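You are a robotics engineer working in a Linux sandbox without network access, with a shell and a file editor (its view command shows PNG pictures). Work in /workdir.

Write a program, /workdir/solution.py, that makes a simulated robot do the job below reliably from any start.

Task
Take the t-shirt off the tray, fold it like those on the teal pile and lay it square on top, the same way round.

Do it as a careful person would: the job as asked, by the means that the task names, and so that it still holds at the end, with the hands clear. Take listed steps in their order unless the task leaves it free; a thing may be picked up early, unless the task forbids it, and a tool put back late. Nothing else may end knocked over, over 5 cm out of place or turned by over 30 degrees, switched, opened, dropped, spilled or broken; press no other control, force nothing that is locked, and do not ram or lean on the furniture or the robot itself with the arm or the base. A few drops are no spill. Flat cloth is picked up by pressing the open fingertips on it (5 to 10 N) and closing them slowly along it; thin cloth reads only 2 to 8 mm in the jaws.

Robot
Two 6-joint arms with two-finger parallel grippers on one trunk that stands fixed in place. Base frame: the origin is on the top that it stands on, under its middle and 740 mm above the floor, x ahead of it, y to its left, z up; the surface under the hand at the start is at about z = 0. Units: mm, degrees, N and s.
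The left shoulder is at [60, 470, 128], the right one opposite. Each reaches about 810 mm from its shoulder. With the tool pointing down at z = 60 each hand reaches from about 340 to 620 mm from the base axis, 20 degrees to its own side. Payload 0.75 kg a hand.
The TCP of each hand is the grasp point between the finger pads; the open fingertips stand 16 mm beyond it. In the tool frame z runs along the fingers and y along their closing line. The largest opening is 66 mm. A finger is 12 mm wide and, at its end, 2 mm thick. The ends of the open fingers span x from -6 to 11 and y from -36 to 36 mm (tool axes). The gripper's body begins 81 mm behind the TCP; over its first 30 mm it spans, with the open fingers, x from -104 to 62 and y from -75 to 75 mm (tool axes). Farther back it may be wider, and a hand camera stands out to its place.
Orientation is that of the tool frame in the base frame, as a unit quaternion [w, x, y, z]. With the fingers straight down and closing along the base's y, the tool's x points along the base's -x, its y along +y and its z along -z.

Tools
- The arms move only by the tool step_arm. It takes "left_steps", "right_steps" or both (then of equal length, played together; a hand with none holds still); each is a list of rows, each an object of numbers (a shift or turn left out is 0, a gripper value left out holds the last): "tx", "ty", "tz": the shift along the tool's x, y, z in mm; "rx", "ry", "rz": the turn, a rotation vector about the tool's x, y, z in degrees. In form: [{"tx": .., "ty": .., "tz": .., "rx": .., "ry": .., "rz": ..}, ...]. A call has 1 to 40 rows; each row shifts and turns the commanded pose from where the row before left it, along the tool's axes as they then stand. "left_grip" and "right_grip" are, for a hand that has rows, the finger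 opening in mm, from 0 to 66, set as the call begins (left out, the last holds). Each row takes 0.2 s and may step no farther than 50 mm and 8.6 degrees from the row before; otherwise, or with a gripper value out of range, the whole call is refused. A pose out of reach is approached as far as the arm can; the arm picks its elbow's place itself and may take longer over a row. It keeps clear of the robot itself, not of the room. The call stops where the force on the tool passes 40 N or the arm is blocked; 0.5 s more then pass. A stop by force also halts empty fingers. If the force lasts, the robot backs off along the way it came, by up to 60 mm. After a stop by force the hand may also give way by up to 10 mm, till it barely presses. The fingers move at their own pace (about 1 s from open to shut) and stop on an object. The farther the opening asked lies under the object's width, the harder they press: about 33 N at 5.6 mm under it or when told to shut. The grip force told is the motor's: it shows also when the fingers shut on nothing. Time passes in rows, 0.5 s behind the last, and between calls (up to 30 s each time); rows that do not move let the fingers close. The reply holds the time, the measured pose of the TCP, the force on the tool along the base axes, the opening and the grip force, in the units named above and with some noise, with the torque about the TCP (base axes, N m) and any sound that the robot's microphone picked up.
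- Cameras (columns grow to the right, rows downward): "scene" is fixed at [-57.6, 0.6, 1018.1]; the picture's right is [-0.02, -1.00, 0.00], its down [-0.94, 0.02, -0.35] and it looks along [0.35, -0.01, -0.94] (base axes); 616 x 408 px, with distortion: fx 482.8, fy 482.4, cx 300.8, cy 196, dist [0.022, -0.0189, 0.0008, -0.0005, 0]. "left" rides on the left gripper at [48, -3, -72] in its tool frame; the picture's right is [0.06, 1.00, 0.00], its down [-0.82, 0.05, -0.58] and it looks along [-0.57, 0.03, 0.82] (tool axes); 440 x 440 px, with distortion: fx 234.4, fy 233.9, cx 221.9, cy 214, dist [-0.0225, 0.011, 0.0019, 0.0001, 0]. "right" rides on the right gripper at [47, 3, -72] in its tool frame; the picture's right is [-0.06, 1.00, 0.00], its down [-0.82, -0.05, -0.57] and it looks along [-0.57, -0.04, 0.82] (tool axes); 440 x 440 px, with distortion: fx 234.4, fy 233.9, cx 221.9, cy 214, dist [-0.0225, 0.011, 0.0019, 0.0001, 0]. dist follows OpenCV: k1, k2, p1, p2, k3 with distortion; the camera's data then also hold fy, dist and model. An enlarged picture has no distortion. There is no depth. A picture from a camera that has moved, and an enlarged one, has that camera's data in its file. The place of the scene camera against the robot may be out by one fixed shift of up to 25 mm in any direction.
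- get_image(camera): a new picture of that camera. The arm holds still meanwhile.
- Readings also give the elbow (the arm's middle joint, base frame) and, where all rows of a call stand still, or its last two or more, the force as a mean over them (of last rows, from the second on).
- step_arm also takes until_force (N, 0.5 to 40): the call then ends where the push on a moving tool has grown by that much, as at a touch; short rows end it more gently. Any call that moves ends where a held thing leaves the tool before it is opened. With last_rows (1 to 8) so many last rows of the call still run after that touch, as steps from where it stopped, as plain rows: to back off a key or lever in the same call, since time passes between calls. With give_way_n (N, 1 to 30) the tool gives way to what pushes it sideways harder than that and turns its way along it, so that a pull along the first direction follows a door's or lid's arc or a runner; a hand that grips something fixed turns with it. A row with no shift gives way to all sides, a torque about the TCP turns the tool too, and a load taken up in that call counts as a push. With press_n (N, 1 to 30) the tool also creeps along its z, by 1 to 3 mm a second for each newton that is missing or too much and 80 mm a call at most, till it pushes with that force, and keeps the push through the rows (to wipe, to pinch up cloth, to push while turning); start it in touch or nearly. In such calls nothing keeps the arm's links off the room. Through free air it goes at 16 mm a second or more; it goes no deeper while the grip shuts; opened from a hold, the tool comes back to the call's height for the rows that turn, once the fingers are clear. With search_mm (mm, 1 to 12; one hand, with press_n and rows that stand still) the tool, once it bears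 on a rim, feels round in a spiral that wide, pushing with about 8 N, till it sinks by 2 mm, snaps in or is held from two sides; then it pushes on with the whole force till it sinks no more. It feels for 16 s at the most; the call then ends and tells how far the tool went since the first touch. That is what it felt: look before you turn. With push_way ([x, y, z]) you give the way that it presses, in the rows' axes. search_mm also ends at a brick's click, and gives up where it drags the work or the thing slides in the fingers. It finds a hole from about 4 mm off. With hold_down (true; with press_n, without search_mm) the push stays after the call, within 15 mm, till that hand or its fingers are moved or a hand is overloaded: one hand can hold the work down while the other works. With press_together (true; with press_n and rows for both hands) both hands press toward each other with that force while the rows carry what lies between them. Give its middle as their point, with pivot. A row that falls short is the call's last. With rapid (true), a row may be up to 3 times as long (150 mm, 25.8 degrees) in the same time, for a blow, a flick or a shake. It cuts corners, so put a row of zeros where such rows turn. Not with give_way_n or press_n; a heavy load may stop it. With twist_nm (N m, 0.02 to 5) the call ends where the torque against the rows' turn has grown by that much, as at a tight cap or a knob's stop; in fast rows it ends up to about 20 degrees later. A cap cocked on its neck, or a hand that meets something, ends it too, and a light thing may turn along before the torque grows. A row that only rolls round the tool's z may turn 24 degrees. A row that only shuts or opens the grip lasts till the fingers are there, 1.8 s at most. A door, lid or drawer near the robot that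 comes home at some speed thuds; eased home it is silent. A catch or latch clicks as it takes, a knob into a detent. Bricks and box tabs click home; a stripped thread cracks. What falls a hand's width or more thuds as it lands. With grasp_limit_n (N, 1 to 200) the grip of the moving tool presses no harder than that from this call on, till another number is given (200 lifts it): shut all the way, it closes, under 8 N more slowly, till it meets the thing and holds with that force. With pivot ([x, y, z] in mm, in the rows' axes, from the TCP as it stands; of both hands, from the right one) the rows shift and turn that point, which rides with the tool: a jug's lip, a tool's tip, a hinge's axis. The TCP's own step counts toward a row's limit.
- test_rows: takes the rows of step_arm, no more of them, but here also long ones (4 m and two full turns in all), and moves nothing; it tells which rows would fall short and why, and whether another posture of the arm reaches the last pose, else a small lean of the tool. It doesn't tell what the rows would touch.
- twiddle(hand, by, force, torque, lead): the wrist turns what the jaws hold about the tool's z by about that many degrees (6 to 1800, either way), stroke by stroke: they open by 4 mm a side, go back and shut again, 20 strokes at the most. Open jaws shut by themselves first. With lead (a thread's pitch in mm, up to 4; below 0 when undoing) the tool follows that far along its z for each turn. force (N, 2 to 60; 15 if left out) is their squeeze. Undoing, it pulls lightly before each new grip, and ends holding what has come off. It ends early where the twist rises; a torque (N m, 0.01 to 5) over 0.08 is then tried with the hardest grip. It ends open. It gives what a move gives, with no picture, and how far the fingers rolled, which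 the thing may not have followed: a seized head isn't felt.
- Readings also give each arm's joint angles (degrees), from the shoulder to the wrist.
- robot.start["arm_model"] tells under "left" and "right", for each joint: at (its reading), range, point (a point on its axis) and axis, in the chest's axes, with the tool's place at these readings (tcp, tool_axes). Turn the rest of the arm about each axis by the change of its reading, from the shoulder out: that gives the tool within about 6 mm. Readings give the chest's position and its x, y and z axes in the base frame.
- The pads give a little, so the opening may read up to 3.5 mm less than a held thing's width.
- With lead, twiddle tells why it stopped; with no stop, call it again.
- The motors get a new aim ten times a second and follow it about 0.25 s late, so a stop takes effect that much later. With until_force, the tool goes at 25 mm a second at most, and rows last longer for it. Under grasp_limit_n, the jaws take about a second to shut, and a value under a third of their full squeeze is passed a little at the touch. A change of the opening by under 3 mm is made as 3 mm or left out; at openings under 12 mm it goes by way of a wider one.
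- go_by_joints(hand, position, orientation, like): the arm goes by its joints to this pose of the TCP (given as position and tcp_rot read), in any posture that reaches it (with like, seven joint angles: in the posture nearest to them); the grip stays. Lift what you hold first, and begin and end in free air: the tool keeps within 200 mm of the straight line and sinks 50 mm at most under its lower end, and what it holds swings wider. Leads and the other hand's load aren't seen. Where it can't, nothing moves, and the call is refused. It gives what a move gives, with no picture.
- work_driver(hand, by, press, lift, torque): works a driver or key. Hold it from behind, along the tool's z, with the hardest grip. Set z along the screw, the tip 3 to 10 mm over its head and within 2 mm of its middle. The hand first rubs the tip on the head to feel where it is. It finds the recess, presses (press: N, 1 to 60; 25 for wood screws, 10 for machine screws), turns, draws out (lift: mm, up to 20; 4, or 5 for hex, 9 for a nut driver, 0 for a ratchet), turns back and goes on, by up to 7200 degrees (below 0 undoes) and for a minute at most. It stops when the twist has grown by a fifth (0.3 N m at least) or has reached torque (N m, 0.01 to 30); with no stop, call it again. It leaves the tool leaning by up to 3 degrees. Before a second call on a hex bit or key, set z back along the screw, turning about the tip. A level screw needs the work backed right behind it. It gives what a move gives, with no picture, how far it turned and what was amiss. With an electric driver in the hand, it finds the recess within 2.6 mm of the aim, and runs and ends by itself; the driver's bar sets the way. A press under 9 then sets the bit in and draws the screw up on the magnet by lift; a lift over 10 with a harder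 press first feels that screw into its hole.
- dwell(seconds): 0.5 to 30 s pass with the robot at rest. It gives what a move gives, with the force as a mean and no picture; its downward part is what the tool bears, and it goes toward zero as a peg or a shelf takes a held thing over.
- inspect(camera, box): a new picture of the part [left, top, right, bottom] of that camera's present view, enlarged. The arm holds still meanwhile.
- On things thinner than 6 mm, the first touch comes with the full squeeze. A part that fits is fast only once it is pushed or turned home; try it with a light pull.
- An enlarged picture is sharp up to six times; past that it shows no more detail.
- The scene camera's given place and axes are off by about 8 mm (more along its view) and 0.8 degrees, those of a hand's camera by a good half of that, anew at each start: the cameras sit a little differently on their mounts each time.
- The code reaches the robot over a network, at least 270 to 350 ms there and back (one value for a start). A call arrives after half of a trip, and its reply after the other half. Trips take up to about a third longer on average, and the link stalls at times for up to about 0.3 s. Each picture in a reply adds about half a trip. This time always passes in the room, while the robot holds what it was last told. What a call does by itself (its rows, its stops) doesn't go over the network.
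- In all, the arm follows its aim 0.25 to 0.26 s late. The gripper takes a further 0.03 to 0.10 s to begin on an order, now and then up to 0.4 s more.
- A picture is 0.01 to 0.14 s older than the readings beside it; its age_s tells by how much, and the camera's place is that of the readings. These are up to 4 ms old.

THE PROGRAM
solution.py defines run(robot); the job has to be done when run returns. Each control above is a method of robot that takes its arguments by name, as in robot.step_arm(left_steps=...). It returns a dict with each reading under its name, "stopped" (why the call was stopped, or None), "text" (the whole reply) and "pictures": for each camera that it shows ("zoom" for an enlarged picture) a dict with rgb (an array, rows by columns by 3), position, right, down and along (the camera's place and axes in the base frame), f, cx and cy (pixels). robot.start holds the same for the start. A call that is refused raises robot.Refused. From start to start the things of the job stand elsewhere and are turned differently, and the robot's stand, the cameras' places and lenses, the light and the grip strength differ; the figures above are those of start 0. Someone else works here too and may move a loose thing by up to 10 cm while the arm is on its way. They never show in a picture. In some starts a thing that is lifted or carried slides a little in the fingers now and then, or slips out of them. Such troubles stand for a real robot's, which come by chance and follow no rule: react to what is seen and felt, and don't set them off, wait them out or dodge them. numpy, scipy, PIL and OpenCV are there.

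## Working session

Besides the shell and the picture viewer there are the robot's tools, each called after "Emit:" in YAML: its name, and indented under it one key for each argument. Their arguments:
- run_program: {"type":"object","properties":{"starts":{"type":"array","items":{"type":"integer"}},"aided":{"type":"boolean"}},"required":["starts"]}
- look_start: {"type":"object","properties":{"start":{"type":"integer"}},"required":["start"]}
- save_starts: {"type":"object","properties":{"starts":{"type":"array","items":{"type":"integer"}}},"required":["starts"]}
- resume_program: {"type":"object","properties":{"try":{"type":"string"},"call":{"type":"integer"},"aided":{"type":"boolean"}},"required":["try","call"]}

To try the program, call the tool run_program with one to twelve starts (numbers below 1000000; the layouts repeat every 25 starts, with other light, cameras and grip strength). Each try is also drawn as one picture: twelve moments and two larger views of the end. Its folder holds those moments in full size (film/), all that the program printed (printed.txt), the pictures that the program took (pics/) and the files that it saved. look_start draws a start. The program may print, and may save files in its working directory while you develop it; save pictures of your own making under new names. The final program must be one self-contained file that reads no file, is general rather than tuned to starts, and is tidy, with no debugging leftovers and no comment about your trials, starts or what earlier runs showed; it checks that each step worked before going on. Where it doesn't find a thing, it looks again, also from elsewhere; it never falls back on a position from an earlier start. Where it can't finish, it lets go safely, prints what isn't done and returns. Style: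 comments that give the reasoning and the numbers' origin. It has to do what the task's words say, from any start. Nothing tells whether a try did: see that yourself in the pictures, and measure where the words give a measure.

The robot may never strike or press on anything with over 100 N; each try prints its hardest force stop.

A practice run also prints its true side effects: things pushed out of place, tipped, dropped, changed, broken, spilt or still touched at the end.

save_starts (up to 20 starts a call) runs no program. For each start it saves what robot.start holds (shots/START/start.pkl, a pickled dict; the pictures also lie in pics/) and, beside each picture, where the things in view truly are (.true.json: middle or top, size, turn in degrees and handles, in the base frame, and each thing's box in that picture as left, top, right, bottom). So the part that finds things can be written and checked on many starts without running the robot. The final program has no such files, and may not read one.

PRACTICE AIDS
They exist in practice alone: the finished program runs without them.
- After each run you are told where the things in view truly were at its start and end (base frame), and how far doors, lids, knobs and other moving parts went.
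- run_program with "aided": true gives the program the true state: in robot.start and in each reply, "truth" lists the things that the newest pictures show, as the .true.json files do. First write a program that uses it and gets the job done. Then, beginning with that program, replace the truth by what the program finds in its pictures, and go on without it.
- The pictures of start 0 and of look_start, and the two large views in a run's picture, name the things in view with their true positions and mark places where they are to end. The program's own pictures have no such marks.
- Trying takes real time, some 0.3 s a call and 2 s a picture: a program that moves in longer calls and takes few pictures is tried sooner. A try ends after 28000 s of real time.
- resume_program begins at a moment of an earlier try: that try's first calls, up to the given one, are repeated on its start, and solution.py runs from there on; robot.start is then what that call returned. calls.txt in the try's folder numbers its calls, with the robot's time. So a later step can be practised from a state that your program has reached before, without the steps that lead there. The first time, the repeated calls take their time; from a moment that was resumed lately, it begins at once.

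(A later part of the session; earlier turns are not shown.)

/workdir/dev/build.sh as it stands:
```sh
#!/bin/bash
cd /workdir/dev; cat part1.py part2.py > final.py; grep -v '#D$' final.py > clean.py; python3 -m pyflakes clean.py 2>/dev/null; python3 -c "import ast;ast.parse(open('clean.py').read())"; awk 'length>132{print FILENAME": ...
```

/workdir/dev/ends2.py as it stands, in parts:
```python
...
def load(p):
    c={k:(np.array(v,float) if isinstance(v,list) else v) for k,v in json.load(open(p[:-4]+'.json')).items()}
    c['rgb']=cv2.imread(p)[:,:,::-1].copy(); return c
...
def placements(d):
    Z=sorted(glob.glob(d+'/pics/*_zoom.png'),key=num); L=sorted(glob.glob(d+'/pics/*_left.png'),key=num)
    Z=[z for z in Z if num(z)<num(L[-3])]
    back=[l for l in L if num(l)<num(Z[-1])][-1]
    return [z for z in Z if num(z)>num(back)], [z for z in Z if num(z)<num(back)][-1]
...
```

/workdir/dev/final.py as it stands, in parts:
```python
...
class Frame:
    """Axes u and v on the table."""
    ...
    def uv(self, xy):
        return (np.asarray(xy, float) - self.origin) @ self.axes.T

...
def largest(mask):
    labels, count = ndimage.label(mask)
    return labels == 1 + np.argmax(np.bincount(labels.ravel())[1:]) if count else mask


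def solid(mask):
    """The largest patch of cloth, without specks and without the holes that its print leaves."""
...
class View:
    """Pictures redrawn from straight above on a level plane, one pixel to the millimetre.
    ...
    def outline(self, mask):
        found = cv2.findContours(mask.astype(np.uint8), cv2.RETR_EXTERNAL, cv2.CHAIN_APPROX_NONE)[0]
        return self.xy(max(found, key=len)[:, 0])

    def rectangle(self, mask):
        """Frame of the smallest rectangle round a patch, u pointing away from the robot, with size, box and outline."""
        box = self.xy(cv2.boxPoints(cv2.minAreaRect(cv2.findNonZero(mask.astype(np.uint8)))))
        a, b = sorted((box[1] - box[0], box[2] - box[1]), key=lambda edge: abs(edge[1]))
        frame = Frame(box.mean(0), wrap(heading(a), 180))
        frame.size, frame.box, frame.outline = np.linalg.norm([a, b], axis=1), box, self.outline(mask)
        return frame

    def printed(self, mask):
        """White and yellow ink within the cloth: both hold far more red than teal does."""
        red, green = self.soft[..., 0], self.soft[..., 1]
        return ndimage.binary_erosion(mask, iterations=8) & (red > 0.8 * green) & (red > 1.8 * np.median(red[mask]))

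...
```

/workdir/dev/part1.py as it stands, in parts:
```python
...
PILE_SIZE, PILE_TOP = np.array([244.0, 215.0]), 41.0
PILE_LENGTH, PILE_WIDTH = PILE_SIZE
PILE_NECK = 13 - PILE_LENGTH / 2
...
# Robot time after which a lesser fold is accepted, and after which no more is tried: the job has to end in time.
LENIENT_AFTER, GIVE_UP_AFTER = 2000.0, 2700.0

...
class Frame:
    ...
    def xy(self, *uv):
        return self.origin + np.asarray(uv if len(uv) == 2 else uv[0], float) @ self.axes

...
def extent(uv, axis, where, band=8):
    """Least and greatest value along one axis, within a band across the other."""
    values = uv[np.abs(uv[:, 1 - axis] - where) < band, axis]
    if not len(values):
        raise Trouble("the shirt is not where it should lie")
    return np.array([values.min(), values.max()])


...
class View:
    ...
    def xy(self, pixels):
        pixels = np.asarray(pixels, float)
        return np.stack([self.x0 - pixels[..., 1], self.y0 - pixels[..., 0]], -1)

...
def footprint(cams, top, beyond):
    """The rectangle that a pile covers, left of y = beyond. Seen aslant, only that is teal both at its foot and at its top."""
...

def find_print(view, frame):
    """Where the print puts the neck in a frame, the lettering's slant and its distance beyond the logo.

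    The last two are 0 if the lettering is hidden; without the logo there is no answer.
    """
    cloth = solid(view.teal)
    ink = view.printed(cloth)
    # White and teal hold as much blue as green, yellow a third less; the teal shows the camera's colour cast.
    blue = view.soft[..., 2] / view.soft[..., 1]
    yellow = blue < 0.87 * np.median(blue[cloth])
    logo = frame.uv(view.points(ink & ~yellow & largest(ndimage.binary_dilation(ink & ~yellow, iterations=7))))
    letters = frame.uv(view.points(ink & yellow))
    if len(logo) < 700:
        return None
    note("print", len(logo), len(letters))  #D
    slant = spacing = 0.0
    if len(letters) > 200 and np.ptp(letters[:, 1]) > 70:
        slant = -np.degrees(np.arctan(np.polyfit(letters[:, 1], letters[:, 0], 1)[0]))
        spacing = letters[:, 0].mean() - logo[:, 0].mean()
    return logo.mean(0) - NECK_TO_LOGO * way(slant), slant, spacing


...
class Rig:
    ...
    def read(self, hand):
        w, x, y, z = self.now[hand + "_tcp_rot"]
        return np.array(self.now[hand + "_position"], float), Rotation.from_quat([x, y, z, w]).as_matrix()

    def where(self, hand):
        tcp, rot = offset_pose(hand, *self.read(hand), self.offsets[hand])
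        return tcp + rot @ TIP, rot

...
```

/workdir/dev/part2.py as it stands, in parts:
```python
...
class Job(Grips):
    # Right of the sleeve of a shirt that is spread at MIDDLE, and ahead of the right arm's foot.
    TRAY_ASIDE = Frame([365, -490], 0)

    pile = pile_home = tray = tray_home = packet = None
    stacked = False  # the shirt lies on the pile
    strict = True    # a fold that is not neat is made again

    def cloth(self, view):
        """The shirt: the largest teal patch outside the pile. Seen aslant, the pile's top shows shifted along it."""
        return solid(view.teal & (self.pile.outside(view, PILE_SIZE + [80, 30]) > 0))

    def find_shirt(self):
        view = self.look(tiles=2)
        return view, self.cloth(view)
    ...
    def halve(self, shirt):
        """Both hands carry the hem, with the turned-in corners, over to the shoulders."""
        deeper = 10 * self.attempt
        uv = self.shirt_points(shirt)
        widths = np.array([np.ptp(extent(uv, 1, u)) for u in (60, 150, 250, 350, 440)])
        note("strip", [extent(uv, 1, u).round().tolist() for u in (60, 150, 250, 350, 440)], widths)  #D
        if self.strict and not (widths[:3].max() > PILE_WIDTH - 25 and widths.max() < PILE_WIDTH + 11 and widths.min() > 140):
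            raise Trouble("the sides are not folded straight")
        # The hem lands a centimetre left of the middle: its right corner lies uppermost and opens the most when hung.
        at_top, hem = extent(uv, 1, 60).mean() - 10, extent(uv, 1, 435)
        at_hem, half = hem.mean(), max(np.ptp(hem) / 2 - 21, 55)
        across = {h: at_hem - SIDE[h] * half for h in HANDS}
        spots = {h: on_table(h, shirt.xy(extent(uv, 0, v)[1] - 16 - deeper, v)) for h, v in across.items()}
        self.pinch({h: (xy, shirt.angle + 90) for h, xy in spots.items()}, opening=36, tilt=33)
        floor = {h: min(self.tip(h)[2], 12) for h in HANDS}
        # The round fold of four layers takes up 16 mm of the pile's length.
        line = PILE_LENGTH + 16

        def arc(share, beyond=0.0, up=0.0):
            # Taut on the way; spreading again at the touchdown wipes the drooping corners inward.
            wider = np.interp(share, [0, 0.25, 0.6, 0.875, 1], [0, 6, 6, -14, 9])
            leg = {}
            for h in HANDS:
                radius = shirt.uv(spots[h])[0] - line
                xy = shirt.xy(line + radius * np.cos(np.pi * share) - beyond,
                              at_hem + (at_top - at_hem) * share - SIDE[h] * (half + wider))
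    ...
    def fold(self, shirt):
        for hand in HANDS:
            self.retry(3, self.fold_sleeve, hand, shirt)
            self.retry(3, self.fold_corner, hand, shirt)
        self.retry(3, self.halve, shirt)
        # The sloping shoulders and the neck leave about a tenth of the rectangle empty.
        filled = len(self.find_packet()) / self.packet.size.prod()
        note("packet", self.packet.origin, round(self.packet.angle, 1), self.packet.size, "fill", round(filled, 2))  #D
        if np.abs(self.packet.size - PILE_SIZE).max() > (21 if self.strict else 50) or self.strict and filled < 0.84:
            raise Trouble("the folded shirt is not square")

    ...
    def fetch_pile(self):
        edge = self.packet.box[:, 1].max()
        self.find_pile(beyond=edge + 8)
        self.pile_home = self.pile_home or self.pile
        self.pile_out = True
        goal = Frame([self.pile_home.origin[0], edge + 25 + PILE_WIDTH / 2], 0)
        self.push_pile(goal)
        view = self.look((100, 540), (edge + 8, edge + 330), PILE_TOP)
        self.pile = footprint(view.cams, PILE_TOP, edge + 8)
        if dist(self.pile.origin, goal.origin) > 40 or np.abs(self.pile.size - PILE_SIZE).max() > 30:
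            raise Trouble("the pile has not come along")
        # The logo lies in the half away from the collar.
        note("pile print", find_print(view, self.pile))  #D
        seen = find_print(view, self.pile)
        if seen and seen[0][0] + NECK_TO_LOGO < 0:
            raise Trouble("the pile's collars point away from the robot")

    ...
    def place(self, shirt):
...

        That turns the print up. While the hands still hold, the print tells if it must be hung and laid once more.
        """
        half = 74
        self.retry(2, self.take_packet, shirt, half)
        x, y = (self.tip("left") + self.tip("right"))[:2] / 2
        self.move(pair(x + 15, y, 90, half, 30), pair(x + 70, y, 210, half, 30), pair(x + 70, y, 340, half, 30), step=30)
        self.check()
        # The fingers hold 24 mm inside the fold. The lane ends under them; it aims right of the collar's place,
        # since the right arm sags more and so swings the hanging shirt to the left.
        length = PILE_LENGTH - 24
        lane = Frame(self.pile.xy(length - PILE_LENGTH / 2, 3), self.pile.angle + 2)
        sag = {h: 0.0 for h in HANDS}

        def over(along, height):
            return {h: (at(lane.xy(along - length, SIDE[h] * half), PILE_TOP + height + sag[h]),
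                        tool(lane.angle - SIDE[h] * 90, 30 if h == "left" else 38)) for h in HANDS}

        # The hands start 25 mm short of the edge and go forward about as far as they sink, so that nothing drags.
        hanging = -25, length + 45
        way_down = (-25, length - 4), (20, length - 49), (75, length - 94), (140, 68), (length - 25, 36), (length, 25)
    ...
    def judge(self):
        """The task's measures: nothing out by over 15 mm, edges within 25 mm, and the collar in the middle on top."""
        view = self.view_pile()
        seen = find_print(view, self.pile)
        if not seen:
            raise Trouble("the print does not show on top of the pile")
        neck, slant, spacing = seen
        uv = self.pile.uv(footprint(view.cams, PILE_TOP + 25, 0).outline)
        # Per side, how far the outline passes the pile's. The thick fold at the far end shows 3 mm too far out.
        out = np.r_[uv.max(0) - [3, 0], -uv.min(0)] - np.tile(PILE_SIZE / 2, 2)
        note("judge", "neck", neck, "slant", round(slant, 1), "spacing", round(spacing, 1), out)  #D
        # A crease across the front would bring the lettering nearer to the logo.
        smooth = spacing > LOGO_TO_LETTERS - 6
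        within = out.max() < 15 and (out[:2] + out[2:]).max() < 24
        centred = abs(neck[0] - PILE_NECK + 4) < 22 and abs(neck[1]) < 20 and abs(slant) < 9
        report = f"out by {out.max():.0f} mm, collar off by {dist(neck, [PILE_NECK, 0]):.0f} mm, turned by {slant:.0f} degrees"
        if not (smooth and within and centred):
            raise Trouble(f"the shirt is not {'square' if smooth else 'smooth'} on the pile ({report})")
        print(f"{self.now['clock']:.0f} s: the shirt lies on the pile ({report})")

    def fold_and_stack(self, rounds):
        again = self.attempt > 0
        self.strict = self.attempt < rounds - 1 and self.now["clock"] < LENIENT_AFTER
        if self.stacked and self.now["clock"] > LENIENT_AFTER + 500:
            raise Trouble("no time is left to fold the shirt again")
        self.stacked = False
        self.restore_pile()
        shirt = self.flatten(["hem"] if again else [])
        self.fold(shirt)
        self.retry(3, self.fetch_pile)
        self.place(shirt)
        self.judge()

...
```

View /workdir/v.png

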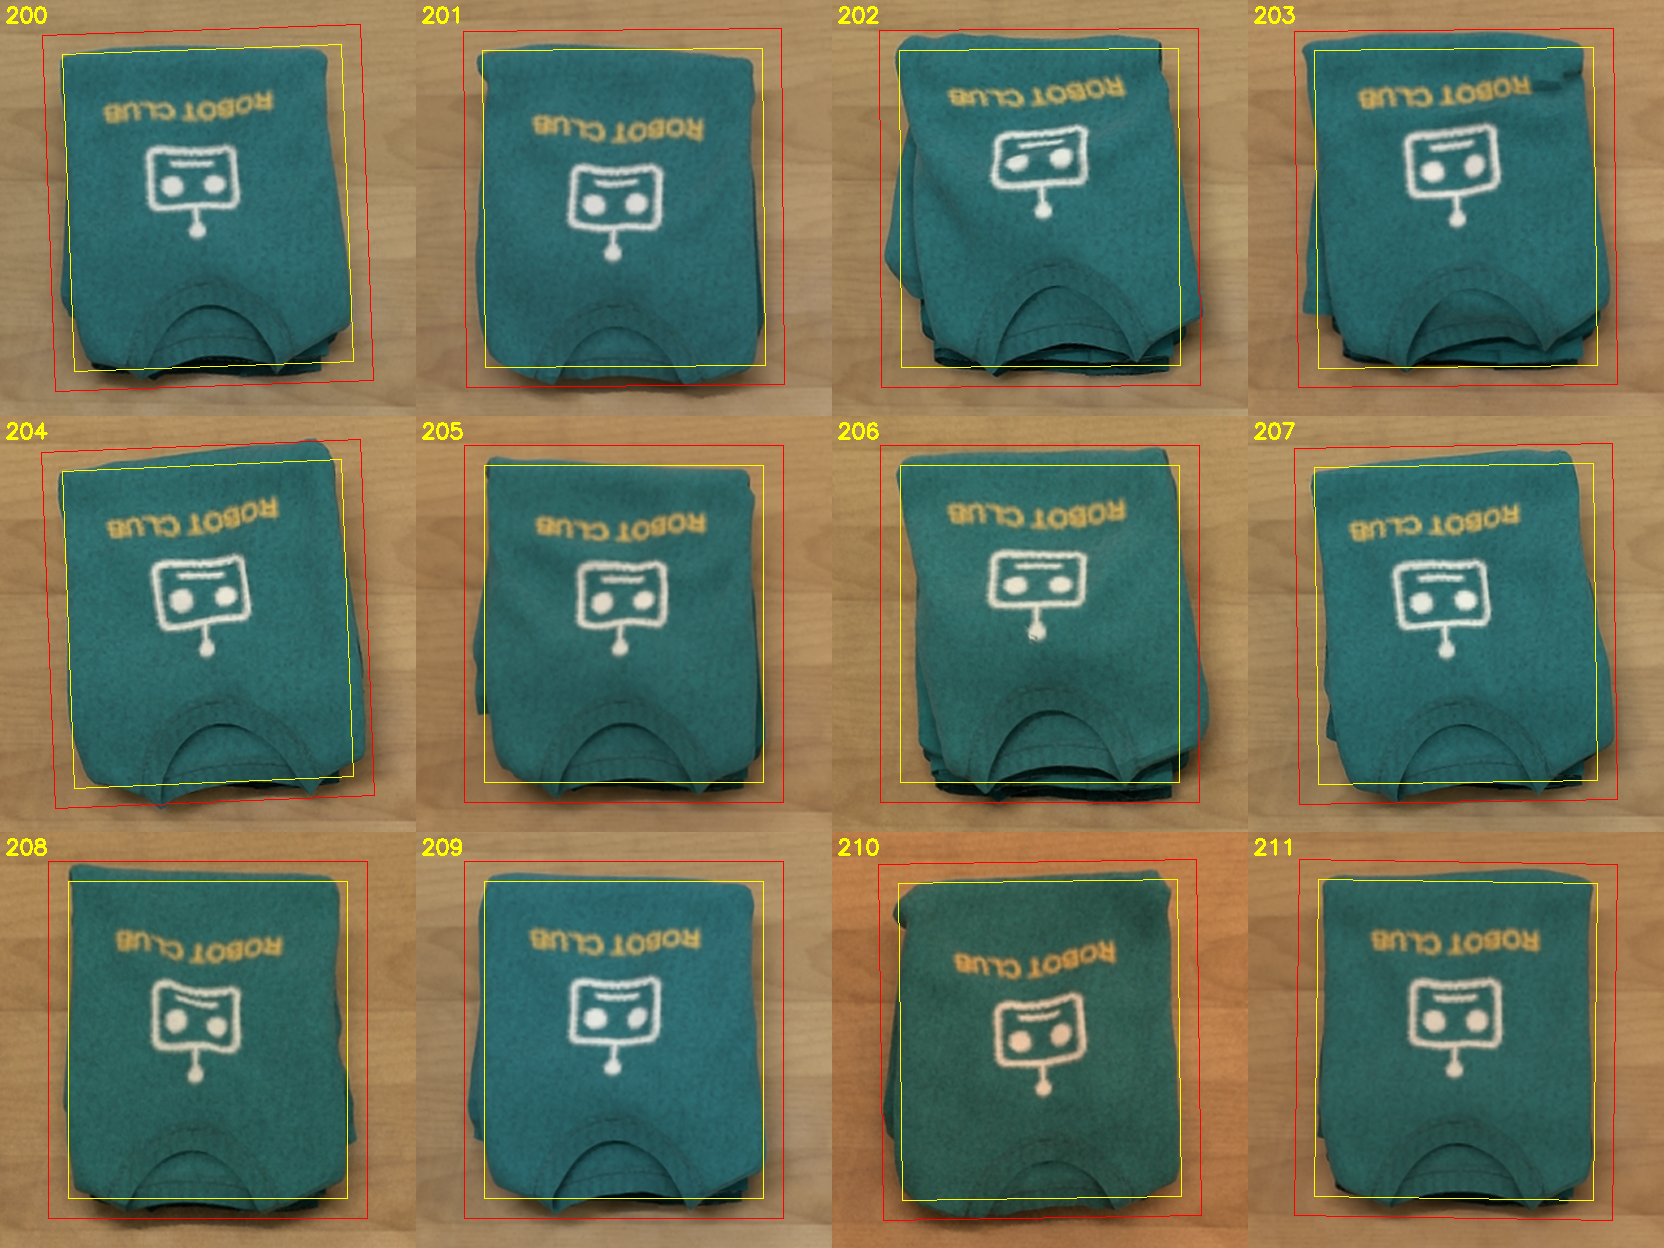

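```bash
cd /workdir; python3 - <<'EOF'
import json,glob
f=sorted(glob.glob('shots/*/pics/*left*.true.json')+glob.glob('shots/*/*left*.true.json'))
for p in f[:40]:
    t=json.load(open(p)); t=t if isinstance(t,list) else t.get('things',t)
    s=[x for x in t if 'folded' in x['name']]
    if s: print(p,s); break
EOF
for r in 036 037 038 039 040 041; do grep -h "\] packet \[" runs/${r}_start*/log.txt 2>/dev/null | grep fill | sed 's/.*packet//' ; done | head -70; grep -h " TS " runs/041_start*/log.txt | head -3 | cut -c1-700
```

```text
shots/0/pics/000_left.true.json [{'name': 'folded teal t-shirt', 'centre': [321.0, 583.0, 31.0], 'size': [215.0, 244.0, 21.0], 'yaw': 91.0, 'tilt': 0, 'foot_top_z': [21.0, 41.0], 'box': [219, -13, 450, 147]}, {'name': 'folded teal t-shirt', 'centre': [313.0, 578.0, 10.0], 'size': [215.0, 244.0, 21.0], 'yaw': 89.0, 'tilt': 0, 'foot_top_z': [-2.0, 22.0], 'box': [210, -11, 229, 127]}]
 [429.  -54.5] 0.0 [240. 209.] fill 0.89 fold [246. 249. 239.] edges [[-102.0, 93.0], [-105.0, 97.0], [-105.0, 100.0]]
 [432.2 -52.7] -0.4 [238.7 220.1] fill 0.93 fold [243. 247. 240.] edges [[-99.0, 107.0], [-106.0, 107.0], [-110.0, 107.0]]
 [426.  -64.5] 0.0 [236. 211.] fill 0.9 fold [244. 247. 241.] edges [[-97.0, 97.0], [-101.0, 104.0], [-101.0, 107.0]]
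 [433.  -61.3] -1.0 [238.  213.2] fill 0.93 fold [244. 250. 245.] edges [[-99.0, 104.0], [-103.0, 104.0], [-104.0, 105.0]]
 [422.9 -65.4] -3.6 [240.6 222.1] fill 0.92 fold [247. 253. 248.] edges [[-100.0, 104.0], [-105.0, 109.0], [-110.0, 111.0]]
 [430.5 -57. ] 0.0 [237. 214.] fill 0.91 fold [243. 252. 244.] edges [[-102.0, 103.0], [-104.0, 107.0], [-102.0, 110.0]]
 [436.5 -47.1] 1.7 [242.7 214.3] fill 0.9 fold [244. 249. 241.] edges [[-100.0, 102.0], [-102.0, 106.0], [-102.0, 111.0]]
 [422.  -50.9] 1.3 [248.5 212.5] fill 0.9 fold [255. 258. 251.] edges [[-102.0, 104.0], [-105.0, 107.0], [-102.0, 107.0]]
 [423.5 -63. ] 0.0 [235. 202.] fill 0.92 fold [243. 254. 246.] edges [[-91.0, 107.0], [-92.0, 108.0], [-91.0, 107.0]]
 [433.7 -62.9] 1.2 [240.6 204.1] fill 0.93
 [430.8 -49.7] -0.4 [235.6 218.1] fill 0.9
 [432.7 -46.8] 2.9 [237.9 215.8] fill 0.91
 [438.8 -44.7] 0.3 [249.6 203.6] fill 0.91
 [415.8 -56.5] 0.6 [237.8 196.9] fill 0.91
 [440. -60.] 0.0 [242. 210.] fill 0.91
 [418.7 -34.4] 4.5 [237.3 213.5] fill 0.89
 [433.  -69.5] 0.0 [230. 203.] fill 0.93
 [435.3 -58.7] -1.2 [240.1 215.1] fill 0.89
 [425. -41.] 0.0 [232. 218.] fill 0.91
 [433.2 -52.2] 2.0 [237.4 211.2] fill 0.9
 [422. -51.] 0.0 [238. 220.] fill 0.88
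 [421.6 -33.4] 2.0 [239.6 217.6] fill 0.89
 [433.4 -53.8] 2.9 [233.9 221.2] fill 0.89
 [421.9 -63.2] -1.9 [249.9 226.3] fill 0.84
 [426.7 -58.2] -3.0 [237.2 211.3] fill 0.9
 [441. -65.] 0.0 [244. 208.] fill 0.89
 [430.2 -58.4] -2.2 [237.6 210.9] fill 0.92
 [421.5 -52. ] 0.0 [237. 220.] fill 0.89
 [421.4 -54. ] -4.8 [236.4 229.6] fill 0.87
 [432.2 -41.7] 4.8 [240.7 213.1] fill 0.93
 [428.1 -54.9] -0.7 [236.5 202.3] fill 0.92
 [426.6 -51.7] 1.5 [241.9 214.5] fill 0.91
 [424.1 -42.9] 3.7 [244.7 214.9] fill 0.9
 [429.6 -56.3] 0.4 [239.4 206. ] fill 0.92
 [433.2 -47.5] -0.4 [234.7 196.4] fill 0.92
 [432.  -47.5] 1.2 [234.6 207.5] fill 0.91
 [428.2 -62.4] -0.5 [232.6 205. ] fill 0.92
 [427.5 -58. ] 0.0 [235. 208.] fill 0.91
[163 398s 2421r] TS [{'name': 'teal t-shirt', 'centre': [310.0, 208.0, 55.0], 'corners': [[426.0, 298.0, 58.0], [204.0, 320.0, 42.0], [189.0, 109.0, 54.0], [408.0, 100.0, 65.0]], 'top_z': 75.0, 'own_corners': [[206.0, 126.0, 48.0], [215.0, 278.0, 47.0], [245.0, 261.0, 61.0], [255.0, 194.0, 55.0]], 'lies_open': 0.29, 'neck': [186.0, 219.0, 42.0]}] [([305.0, 199.0, 31.0], 90.0), ([300.0, 203.0, 10.0], 90.0)]
[328 852s 4302r] TS [{'name': 'teal t-shirt', 'centre': [317.0, 203.0, 53.0], 'corners': [[434.0, 104.0, 68.0], [410.0, 320.0, 52.0], [178.0, 302.0, 29.0], [201.0, 85.0, 38.0]], 'top_z': 78.0, 'own_corners': [[243.0, 91.0, 47.0], [252.0, 264.0, 53.0], [246.0, 243.0, 48.0], [248.0, 169.0, 50.0]], 'lies_open': 0.32, 'neck': [180.0, 195.0, 27.0]}] [([309.0, 196.0, 31.0], 93.0), ([297.0, 197.0, 10.0], 94.0)]
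[344 879s 4396r] TS [{'name': 'teal t-shirt', 'centre': [333.0, 188.0, 55.0], 'corners': [[450.0, 106.0, 61.0], [428.0, 293.0, 60.0], [205.0, 281.0, 53.0], [216.0, 99.0, 48.0]], 'top_z': 80.0, 'own_corners': [[248.0, 109.0, 47.0], [221.0, 242.0, 48.0], [259.0, 217.0, 61.0], [283.0, 172.0, 49.0]], 'lies_open': 0.28, 'neck': [207.0, 191.0, 45.0]}] [([321.0, 188.0, 31.0], 93.0), ([311.0, 189.0, 10.0], 92.0)]
```

```bash
cd /workdir; cat > dev/t20.py <<'EOF'
import glob,re,ast,pickle,sys,numpy as np,cv2
sys.path.insert(0,'/workdir/dev')
from final import *
rows=[]
for f in sorted(glob.glob('/workdir/runs/0[34]*_start*/dbg/*_placed.pkl')):
    d=pickle.load(open(f,'rb')); T=d['truth'] or []
    s=[t for t in T if t['name']=='teal t-shirt']; P=sorted([t for t in T if 'folded' in t['name']],key=lambda t:-t['centre'][2])
    if not s or not P: continue
    s=s[0]; fr=Frame(P[0]['centre'][:2],P[0]['yaw']-90)
    C=fr.uv(np.array(s['corners'])[:,:2]); n=fr.uv(s['neck'][:2])
    v=View.__new__(View); v.x0,v.y0=d['x0'],d['y0']; v.rgb=d['rgb'].astype(np.float32); h,w=v.rgb.shape[:2]
    v.x,v.y=np.meshgrid(v.x0-np.arange(h),v.y0-np.arange(w),indexing='ij'); v.seen=v.rgb.sum(2)>0
    v.soft=cv2.GaussianBlur(v.rgb,(0,0),1.2)+.01; r,g,b=np.moveaxis(v.soft,2,0); v.teal=(g>1.25*r)&(b>1.15*r)&v.seen
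    try: cloth=solid(v.teal)
    except Trouble: continue
    ink=v.printed(cloth); blue=b/g; yellow=blue<.87*np.median(blue[cloth])
    logo=ink&~yellow&largest(ndimage.binary_dilation(ink&~yellow,iterations=7))
    if logo.sum()<700: continue
    head=ndimage.binary_opening(ndimage.binary_fill_holes(ndimage.binary_closing(logo,iterations=2)),np.ones((21,21)))
    if head.sum()<100: continue
    R=v.rectangle(head); o=fr.uv(v.outline(cloth))
    far=np.sort(C[:,0])[-2:]
    rows.append((s['top_z'],head.sum(),head.sum()/R.size.prod()))
    print(f.split('/')[3],f.split('/')[-1][:3],'top',s['top_z'],'mid z',s['centre'][2],'head',head.sum(),R.size.round(),round(head.sum()/R.size.prod(),2),'neck',n.round(),'far',far.round(),'seen far',o[:,0].max().round(),'v',C[:,1].min().round(),C[:,1].max().round(),'seen',o[:,1].min().round(),o[:,1].max().round())
r=np.array(rows); print(len(r),np.corrcoef(r.T)[0], np.percentile(r[:,0],[10,50,75,90]))
EOF
python3 dev/t20.py | cut -c1-190
```

```text
030_start10 139 top 80.0 mid z 57.0 head 3465 [49. 71.] 1.0 neck [-107.   20.] far [117. 127.] seen far 127.0 v -99.0 110.0 seen -102.0 120.0
030_start11 137 top 82.0 mid z 57.0 head 3426 [50. 69.] 0.99 neck [-119.   13.] far [106. 112.] seen far 126.0 v -112.0 110.0 seen -116.0 118.0
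030_start2 152 top 84.0 mid z 57.0 head 3251 [46. 70.] 1.01 neck [-91.  11.] far [118. 120.] seen far 125.0 v -106.0 99.0 seen -108.0 101.0
030_start5 143 top 83.0 mid z 56.0 head 3243 [50. 69.] 0.94 neck [-89. -13.] far [123. 134.] seen far 130.0 v -92.0 101.0 seen -121.0 100.0
030_start82 194 top 81.0 mid z 56.0 head 3290 [51. 72.] 0.9 neck [-101.   19.] far [103. 135.] seen far 138.0 v -97.0 100.0 seen -132.0 118.0
030_start9 164 top 82.0 mid z 57.0 head 3430 [55. 70.] 0.89 neck [-94.  57.] far [ 79. 129.] seen far 126.0 v -106.0 129.0 seen -112.0 129.0
031_start113 196 top 75.0 mid z 54.0 head 3653 [53. 72.] 0.95 neck [-99.  24.] far [106. 120.] seen far 130.0 v -101.0 104.0 seen -127.0 115.0
031_start114 302 top 80.0 mid z 53.0 head 3476 [51. 71.] 0.96 neck [-104.   -1.] far [121. 127.] seen far 132.0 v -130.0 105.0 seen -130.0 119.0
031_start116 202 top 81.0 mid z 56.0 head 3602 [53. 71.] 0.96 neck [-106.   26.] far [114. 123.] seen far 130.0 v -109.0 103.0 seen -113.0 115.0
031_start117 159 top 85.0 mid z 54.0 head 3319 [48. 70.] 0.99 neck [-98.   7.] far [123. 126.] seen far 133.0 v -119.0 107.0 seen -132.0 106.0
031_start117 277 top 79.0 mid z 55.0 head 3604 [55. 71.] 0.92 neck [-106.   -4.] far [115. 120.] seen far 127.0 v -111.0 110.0 seen -117.0 125.0
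031_start118 176 top 77.0 mid z 54.0 head 3482 [49. 72.] 0.99 neck [-110.    3.] far [108. 117.] seen far 131.0 v -117.0 105.0 seen -124.0 113.0
031_start120 241 top 76.0 mid z 55.0 head 3673 [51. 72.] 1.0 neck [-103.   17.] far [117. 119.] seen far 125.0 v -125.0 109.0 seen -131.0 113.0
031_start121 331 top 75.0 mid z 52.0 head 3324 [50. 67.] 0.99 neck [-124.    1.] far [108. 112.] seen far 113.0 v -121.0 101.0 seen -136.0 114.0
032_start125 147 top 83.0 mid z 57.0 head 3477 [54. 70.] 0.92 neck [-93. -26.] far [126. 138.] seen far 144.0 v -124.0 87.0 seen -127.0 109.0
032_start126 147 top 80.0 mid z 55.0 head 3521 [52. 73.] 0.93 neck [-109.   15.] far [106. 119.] seen far 121.0 v -113.0 106.0 seen -135.0 109.0
032_start126 271 top 91.0 mid z 61.0 head 3442 [53. 68.] 0.96 neck [-89.   8.] far [120. 122.] seen far 125.0 v -91.0 91.0 seen -117.0 96.0
032_start127 155 top 80.0 mid z 55.0 head 3323 [48. 69.] 1.0 neck [-91.  13.] far [121. 122.] seen far 129.0 v -102.0 112.0 seen -101.0 127.0
032_start128 142 top 71.0 mid z 52.0 head 3381 [50. 68.] 0.99 neck [-89.  19.] far [108. 133.] seen far 138.0 v -100.0 140.0 seen -120.0 140.0
032_start128 261 top 86.0 mid z 57.0 head 3527 [51. 70.] 0.99 neck [-91.  21.] far [123. 127.] seen far 133.0 v -89.0 116.0 seen -101.0 124.0
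032_start129 136 top 82.0 mid z 52.0 head 3596 [53. 72.] 0.95 neck [-104.   -5.] far [117. 124.] seen far 126.0 v -129.0 116.0 seen -135.0 120.0
032_start130 144 top 76.0 mid z 55.0 head 3706 [54. 73.] 0.94 neck [-94.  30.] far [ 99. 129.] seen far 137.0 v -106.0 114.0 seen -110.0 116.0
032_start131 141 top 90.0 mid z 60.0 head 3403 [49. 70.] 0.99 neck [-94.  12.] far [122. 124.] seen far 130.0 v -125.0 98.0 seen -123.0 103.0
032_start131 316 top 82.0 mid z 57.0 head 3750 [55. 70.] 0.97 neck [-97.  12.] far [122. 132.] seen far 140.0 v -103.0 101.0 seen -102.0 109.0
032_start132 159 top 81.0 mid z 56.0 head 3727 [57. 71.] 0.93 neck [-96.  33.] far [108. 126.] seen far 129.0 v -108.0 93.0 seen -111.0 117.0
032_start133 150 top 84.0 mid z 58.0 head 3433 [50. 69.] 1.0 neck [-104.    9.] far [112. 114.] seen far 127.0 v -103.0 103.0 seen -109.0 98.0
032_start134 147 top 86.0 mid z 57.0 head 3537 [54. 72.] 0.92 neck [-101.   18.] far [ 98. 123.] seen far 126.0 v -102.0 100.0 seen -125.0 109.0
032_start135 181 top 84.0 mid z 57.0 head 3631 [51. 73.] 0.98 neck [-90.  10.] far [108. 124.] seen far 130.0 v -103.0 104.0 seen -117.0 100.0
033_start128 100 top 76.0 mid z 50.0 head 3417 [51. 70.] 0.96 neck [-112.   10.] far [115. 119.] seen far 126.0 v -117.0 122.0 seen -127.0 132.0
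035_start137 168 top 73.0 mid z 52.0 head 3570 [51. 70.] 1.0 neck [-124.   -9.] far [110. 135.] seen far 135.0 v -120.0 112.0 seen -127.0 116.0
035_start139 180 top 74.0 mid z 52.0 head 3702 [52. 72.] 0.99 neck [-128.   -0.] far [112. 125.] seen far 128.0 v -128.0 104.0 seen -130.0 108.0
035_start140 169 top 79.0 mid z 54.0 head 3783 [55. 73.] 0.95 neck [-123.  -12.] far [117. 122.] seen far 133.0 v -101.0 101.0 seen -118.0 101.0
035_start141 163 top 71.0 mid z 51.0 head 3557 [53. 69.] 0.97 neck [-129.    3.] far [118. 122.] seen far 127.0 v -117.0 107.0 seen -136.0 111.0
035_start142 211 top 78.0 mid z 54.0 head 3548 [51. 71.] 0.98 neck [-129.   -4.] far [119. 124.] seen far 126.0 v -124.0 98.0 seen -124.0 126.0
035_start143 165 top 74.0 mid z 54.0 head 3512 [55. 69.] 0.93 neck [-122.  -14.] far [113. 132.] seen far 135.0 v -112.0 92.0 seen -121.0 103.0
035_start144 164 top 85.0 mid z 52.0 head 3229 [53. 67.] 0.91 neck [-130.  -18.] far [116. 137.] seen far 129.0 v -124.0 103.0 seen -144.0 121.0
035_start145 209 top 78.0 mid z 53.0 head 3636 [50. 74.] 0.98 neck [-130.  -13.] far [108. 121.] seen far 127.0 v -110.0 100.0 seen -141.0 103.0
035_start146 162 top 76.0 mid z 53.0 head 3742 [53. 73.] 0.97 neck [-131.   -3.] far [104. 114.] seen far 118.0 v -119.0 93.0 seen -127.0 104.0
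036_start148 170 top 82.0 mid z 58.0 head 3558 [50. 74.] 0.97 neck [-117.    5.] far [113. 128.] seen far 130.0 v -98.0 114.0 seen -110.0 110.0
036_start149 182 top 79.0 mid z 55.0 head 3593 [52. 69.] 1.0 neck [-106.   -5.] far [118. 127.] seen far 134.0 v -117.0 109.0 seen -123.0 104.0
036_start151 188 top 77.0 mid z 55.0 head 3592 [51. 71.] 0.99 neck [-121.   -6.] far [118. 121.] seen far 128.0 v -98.0 97.0 seen -113.0 98.0
036_start152 165 top 76.0 mid z 56.0 head 3615 [55. 71.] 0.93 neck [-128.   -8.] far [110. 114.] seen far 127.0 v -108.0 101.0 seen -113.0 107.0
036_start153 174 top 74.0 mid z 54.0 head 3321 [49. 69.] 0.98 neck [-119.    0.] far [118. 118.] seen far 127.0 v -120.0 100.0 seen -125.0 112.0
036_start155 163 top 76.0 mid z 54.0 head 3679 [53. 72.] 0.96 neck [-111.  -15.] far [116. 141.] seen far 145.0 v -121.0 103.0 seen -129.0 100.0
036_start156 164 top 80.0 mid z 55.0 head 3431 [51. 70.] 0.96 neck [-98. -17.] far [123. 133.] seen far 138.0 v -117.0 103.0 seen -115.0 110.0
036_start157 184 top 74.0 mid z 53.0 head 3513 [52. 68.] 0.99 neck [-128.   -4.] far [111. 121.] seen far 123.0 v -112.0 102.0 seen -120.0 110.0
036_start158 174 top 81.0 mid z 55.0 head 3476 [52. 68.] 0.98 neck [-115.   -5.] far [118. 122.] seen far 135.0 v -116.0 93.0 seen -122.0 96.0
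037_start161 261 top 78.0 mid z 57.0 head 3725 [56. 68.] 0.98 neck [-108.    2.] far [114. 125.] seen far 135.0 v -99.0 107.0 seen -108.0 113.0
037_start162 235 top 79.0 mid z 56.0 head 3469 [48. 72.] 1.0 neck [-103.    1.] far [115. 124.] seen far 130.0 v -106.0 105.0 seen -112.0 103.0
037_start163 162 top 78.0 mid z 56.0 head 3567 [53. 72.] 0.94 neck [-123.    3.] far [104. 106.] seen far 122.0 v -112.0 95.0 seen -115.0 103.0
037_start164 177 top 79.0 mid z 56.0 head 3832 [56. 72.] 0.95 neck [-121.    5.] far [118. 126.] seen far 121.0 v -96.0 102.0 seen -97.0 119.0
037_start165 157 top 78.0 mid z 55.0 head 3472 [54. 69.] 0.93 neck [-106.   -6.] far [118. 121.] seen far 131.0 v -106.0 96.0 seen -113.0 104.0
037_start166 178 top 75.0 mid z 54.0 head 3580 [55. 67.] 0.97 neck [-120.    6.] far [117. 120.] seen far 128.0 v -113.0 105.0 seen -108.0 117.0
037_start167 275 top 76.0 mid z 55.0 head 3777 [55. 71.] 0.97 neck [-104.    3.] far [122. 126.] seen far 135.0 v -99.0 99.0 seen -101.0 109.0
037_start168 159 top 80.0 mid z 56.0 head 3257 [51. 70.] 0.92 neck [-111.   -3.] far [112. 119.] seen far 125.0 v -100.0 104.0 seen -106.0 109.0
037_start169 160 top 81.0 mid z 56.0 head 3359 [48. 71.] 0.99 neck [-123.    8.] far [109. 113.] seen far 121.0 v -121.0 101.0 seen -114.0 110.0
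037_start170 156 top 79.0 mid z 56.0 head 3570 [51. 73.] 0.96 neck [-120.   13.] far [107. 124.] seen far 127.0 v -98.0 110.0 seen -105.0 109.0
037_start171 180 top 74.0 mid z 53.0 head 3306 [51. 69.] 0.94 neck [-124.   -2.] far [114. 135.] seen far 128.0 v -101.0 102.0 seen -119.0 113.0
037_start171 339 top 80.0 mid z 57.0 head 2946 [56. 62.] 0.85 neck [-113.   -8.] far [109. 121.] seen far 126.0 v -101.0 104.0 seen -105.0 122.0
041_start1 163 top 75.0 mid z 55.0 head 3451 [51. 70.] 0.97 neck [-119.   20.] far [103. 121.] seen far 121.0 v -99.0 121.0 seen -103.0 121.0
041_start1 328 top 78.0 mid z 53.0 head 3517 [53. 69.] 0.96 neck [-129.    6.] far [107. 120.] seen far 130.0 v -105.0 119.0 seen -121.0 118.0
041_start160 344 top 80.0 mid z 55.0 head 3582 [52. 70.] 0.98 neck [-114.    9.] far [112. 125.] seen far 126.0 v -89.0 99.0 seen -126.0 103.0
041_start163 166 top 77.0 mid z 55.0 head 3741 [54. 71.] 0.98 neck [-107.    6.] far [108. 116.] seen far 129.0 v -102.0 107.0 seen -102.0 114.0
041_start168 162 top 82.0 mid z 55.0 head 3769 [55. 73.] 0.93 neck [-119.   -3.] far [117. 124.] seen far 132.0 v -105.0 110.0 seen -107.0 112.0
041_start171 187 top 80.0 mid z 53.0 head 3460 [50. 71.] 0.97 neck [-125.   -1.] far [106. 111.] seen far 114.0 v -140.0 97.0 seen -143.0 107.0
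041_start60 164 top 79.0 mid z 56.0 head 3646 [53. 71.] 0.97 neck [-121.    8.] far [114. 125.] seen far 131.0 v -92.0 105.0 seen -113.0 103.0
041_start66 180 top 77.0 mid z 53.0 head 3570 [52. 70.] 0.98 neck [-121.   -2.] far [117. 127.] seen far 131.0 v -118.0 106.0 seen -132.0 108.0
041_start66 328 top 80.0 mid z 55.0 head 3259 [49. 66.] 1.01 neck [-119.    8.] far [114. 116.] seen far 125.0 v -102.0 103.0 seen -107.0 112.0
041_start82 243 top 79.0 mid z 57.0 head 3595 [53. 70.] 0.97 neck [-109.    5.] far [123. 127.] seen far 131.0 v -115.0 100.0 seen -114.0 124.0
041_start83 165 top 85.0 mid z 54.0 head 3439 [51. 69.] 0.98 neck [-113.    4.] far [116. 119.] seen far 128.0 v -123.0 107.0 seen -124.0 115.0
041_start87 157 top 77.0 mid z 53.0 head 3630 [52. 70.] 1.0 neck [-115.   10.] far [113. 128.] seen far 128.0 v -92.0 102.0 seen -119.0 108.0
71 [ 1.         -0.23181351 -0.13129232] [74.  79.  81.5 84. ]
```

```bash
cd /workdir; cat > dev/t21.py <<'EOF'
import sys,glob; sys.path.insert(0,'/workdir/dev')
from ends2 import *
for d in sorted(glob.glob('/workdir/runs/043_start*')):
    Z,packet=placements(d); cam=load(Z[-1])
    pile=footprint([load(Z[0])],PILE_TOP,60); x,y=pile.origin
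    uv=pile.uv(footprint([cam],PILE_TOP+25,0).outline)
    out=np.r_[uv.max(0)-[3,0],-uv.min(0)]-np.tile(PILE_SIZE/2,2)
    v=View([cam],50,(x-200,x+200),(y-200,y+200)); t=pile.uv(v.outline(solid(v.teal)))
    o50=np.r_[t.max(0),-t.min(0)]-np.tile(PILE_SIZE/2,2)
    b=View([load(Z[0])],50,(x-200,x+200),(y-140,y+200)); t=pile.uv(b.outline(solid(b.teal&(b.y>y-125))))
    b50=np.r_[t.max(0),-t.min(0)]-np.tile(PILE_SIZE/2,2)
    sl=(y-107-cam['position'][1])/cam['position'][2]
    print(d[-3:],'foot',out.round(),'z50',o50.round(),'bare z50',b50.round(),'slope',round(sl,2),'size',pile.size.round())
EOF
python3 dev/t21.py
```

```text
200 foot [ 2.  8. -3. -1.] z50 [9. 9. 5. 0.] bare z50 [-9. -4.  5. -4.] slope -0.09 size [239. 209.]
201 foot [ 2.  7.  5. -3.] z50 [ 9.  9. 11. -2.] bare z50 [-9. -5.  4. -2.] slope -0.01 size [238. 212.]
202 foot [11. 13. -4.  8.] z50 [17. 16.  3. 14.] bare z50 [-7. -7.  3.  5.] slope 0.15 size [236. 212.]
203 foot [11. 11. -5.  7.] z50 [17. 13. -0.  8.] bare z50 [-7. -6. -0.  1.] slope 0.05 size [234. 212.]
204 foot [15.  4.  8.  3.] z50 [21.  7. 15.  8.] bare z50 [-4. -6.  4.  5.] slope 0.13 size [239. 214.]
205 foot [ 4.  8. -2. -4.] z50 [11. 12.  7. -2.] bare z50 [-12.  -8.   2.  -2.] slope 0.07 size [230. 206.]
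206 foot [12.  3. -4. 13.] z50 [19.  7.  9. 18.] bare z50 [-11.  -8.   9.   4.] slope 0.15 size [237. 211.]
207 foot [9. 3. 3. 8.] z50 [16.  5. 10. 11.] bare z50 [-9. -7.  3.  1.] slope 0.09 size [233. 210.]
208 foot [11.  2. -6.  2.] z50 [18.  4.  5.  6.] bare z50 [-14.  -6.   4.  -4.] slope -0.06 size [230. 208.]
209 foot [ 4. 12.  2. -2.] z50 [11. 16.  8. -0.] bare z50 [-8. -6.  1. -0.] slope 0.05 size [233. 210.]
210 foot [ 4. 12.  2. -3.] z50 [10. 12.  9. -2.] bare z50 [-13.  -4.   0.  -5.] slope -0.14 size [229. 210.]
211 foot [ 7. -3. -2. -3.] z50 [14. -1.  3. -3.] bare z50 [-9. -6.  1. -2.] slope -0.03 size [233. 211.]
```

```bash
cd /workdir/dev; cp part1.py part1_043.py; cp part2.py part2_043.py; cp clean.py clean_043.py; python3 - <<'EOF'
def sub(path, pairs):
    s = open(path).read()
    for a, b in pairs:
        assert s.count(a) == 1, (s.count(a), a)
        s = s.replace(a, b)
    open(path, 'w').write(s)

sub('part1.py', [
("LENIENT_AFTER, GIVE_UP_AFTER = 2000.0, 2700.0", "LENIENT_AFTER, GIVE_UP_AFTER = 2200.0, 2850.0"),
('''def find_print(view, frame):
''', '''def overhang(pile, outline):
    """How far an outline passes the pile's far, left, near and right edge."""
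    uv = pile.uv(outline)
    return np.r_[uv.max(0), -uv.min(0)] - np.tile(PILE_SIZE / 2, 2)


def silhouette(cams, beyond):
    """The outline of a pile left of y = beyond, redrawn at half the height of one more shirt on it."""
    view = View(cams, PILE_TOP + 9, (90, 560), (beyond, 840))
    return view.outline(solid(view.teal))


def find_print(view, frame):
'''),
])
sub('part2.py', [
('''    pile = pile_home = tray = tray_home = packet = None
''', '''    pile = pile_home = tray = tray_home = packet = None
    bare = None      # the overhang that the pile seems to have by itself, seen aslant
'''),
('''        # The hem lands a centimetre left of the middle: its right corner lies uppermost and opens the most when hung.
        at_top, hem = extent(uv, 1, 60).mean() - 10, extent(uv, 1, 435)
''', '''        # The hem lands a little left of the middle: its right corner is turned in last and opens the most when hung.
        at_top, hem = extent(uv, 1, 60).mean() - 7, extent(uv, 1, 435)
'''),
('''        # The round fold of four layers takes up 16 mm of the pile's length.
        line = PILE_LENGTH + 16
''', '''        # The round fold of four layers takes up 11 mm of the length.
        line = PILE_LENGTH + 11
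'''),
('''        if np.abs(self.packet.size - PILE_SIZE).max() > (21 if self.strict else 50) or self.strict and filled < 0.84:
''', '''        # The collar hangs over the table's edge, so the shirt shows 8 mm shorter than it is.
        misfit = np.abs(self.packet.size + [8, 0] - PILE_SIZE).max()
        if misfit > (21 if self.strict else 50) or self.strict and filled < 0.84:
'''),
('''        # The logo lies in the half away from the collar.
''', '''        self.bare = overhang(self.pile, silhouette(view.cams, edge + 8))
        # The logo lies in the half away from the collar.
'''),
('''        # The fingers hold 24 mm inside the fold. The lane ends under them; it aims right of the collar's place,
        # since the right arm sags more and so swings the hanging shirt to the left.
        length = PILE_LENGTH - 24
        lane = Frame(self.pile.xy(length - PILE_LENGTH / 2, 3), self.pile.angle + 2)
''', '''        # The fingers hold 26 mm inside the fold. The lane ends under them; it lies a little right of the pile's middle,
        # since the right arm sags more and so swings the hanging shirt to the left.
        length = PILE_LENGTH - 26
        lane = Frame(self.pile.xy(length - PILE_LENGTH / 2, -2), self.pile.angle + 0.7)
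'''),
('''        uv = self.pile.uv(footprint(view.cams, PILE_TOP + 25, 0).outline)
        # Per side, how far the outline passes the pile's. The thick fold at the far end shows 3 mm too far out.
        out = np.r_[uv.max(0) - [3, 0], -uv.min(0)] - np.tile(PILE_SIZE / 2, 2)
''', '''        # The thick fold at the far end shows 3 mm too far out.
        out = overhang(self.pile, footprint(view.cams, PILE_TOP + 25, 0).outline) - [3, 0, 0, 0]
        # The footprint hides part of what hangs over at the other sides; that shows where the silhouette has grown.
        aloft = overhang(self.pile, silhouette(view.cams, 0))
        out[1:] = np.where(aloft > self.bare + 3, np.maximum(out, aloft), out)[1:]
'''),
('''        centred = abs(neck[0] - PILE_NECK + 4) < 22 and abs(neck[1]) < 20 and abs(slant) < 9
''', '''        centred = abs(neck[0] - PILE_NECK + 3) < 20 and abs(neck[1]) < 20 and abs(slant) < 9
'''),
('''        if self.stacked and self.now["clock"] > LENIENT_AFTER + 500:
''', '''        if self.stacked and self.now["clock"] > LENIENT_AFTER:
'''),
])
EOF
./build.sh; timeout 500 python3 t10.py 21 2>&1 | tail -3
cat > t22.py <<'EOF'
import sys,glob; sys.path.insert(0,'/workdir/dev')
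from ends2 import *
class R: pass
for d in sorted(glob.glob('/workdir/runs/043_start*')):
    Z,packet=placements(d)
    j=Job.__new__(Job); j.now={'clock':0}
    pv=View([load(packet)],12,(180,620),(-255,145)); pk=pv.rectangle(solid(pv.teal)); edge=pk.box[:,1].max()
    j.pile=footprint([load(Z[0])],PILE_TOP,edge+8); x,y=j.pile.origin
    j.bare=overhang(j.pile,silhouette([load(Z[0])],edge+8))
    j.view_pile=lambda:View([load(Z[-1])],PILE_TOP*1.5,(x-200,x+200),(y-200,y+200))
    print(d[-3:],'packet',pk.size.round(),'bare',j.bare.round(),end=' ')
    try: j.judge()
    except Trouble as e: print('REJECT',e)
EOF
python3 t22.py
```

```text
1373 clean.py
flatten <final.Frame object at 0x7f8268512210>
the shirt is not square on the pile (out by 27 mm, collar off by 36 mm, turned by -1 degrees)
done 227
200 packet [238. 216.] bare [-9. -4.  5. -4.] 0 s: the shirt lies on the pile (out by 9 mm, collar off by 9 mm, turned by 1 degrees)
201 packet [245. 220.] bare [-9. -6.  4. -2.] 0 s: the shirt lies on the pile (out by 11 mm, collar off by 22 mm, turned by -2 degrees)
202 packet [238. 209.] bare [-6. -8.  4.  4.] REJECT the shirt is not square on the pile (out by 16 mm, collar off by 14 mm, turned by 3 degrees)
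203 packet [247. 221.] bare [-6. -6. -1.  1.] 0 s: the shirt lies on the pile (out by 13 mm, collar off by 11 mm, turned by 4 degrees)
204 packet [245. 213.] bare [-4. -6.  4.  5.] REJECT the shirt is not square on the pile (out by 15 mm, collar off by 6 mm, turned by 5 degrees)
205 packet [231. 208.] bare [-12.  -8.   2.  -2.] 0 s: the shirt lies on the pile (out by 12 mm, collar off by 4 mm, turned by 1 degrees)
206 packet [236. 210.] bare [-10.  -8.   8.   4.] REJECT the shirt is not square on the pile (out by 19 mm, collar off by 8 mm, turned by -0 degrees)
207 packet [233. 204.] bare [-9. -7.  2.  1.] 0 s: the shirt lies on the pile (out by 11 mm, collar off by 4 mm, turned by 4 degrees)
208 packet [234. 210.] bare [-14.  -6.   4.  -4.] 0 s: the shirt lies on the pile (out by 11 mm, collar off by 20 mm, turned by -3 degrees)
209 packet [238. 222.] bare [-8. -6.  2. -0.] REJECT the shirt is not square on the pile (out by 16 mm, collar off by 9 mm, turned by 0 degrees)
210 packet [239. 206.] bare [-13.  -4.   1.  -5.] 0 s: the shirt lies on the pile (out by 13 mm, collar off by 21 mm, turned by 4 degrees)
211 packet [239. 211.] bare [-10.  -5.   0.  -3.] 0 s: the shirt lies on the pile (out by 7 mm, collar off by 6 mm, turned by 1 degrees)
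```

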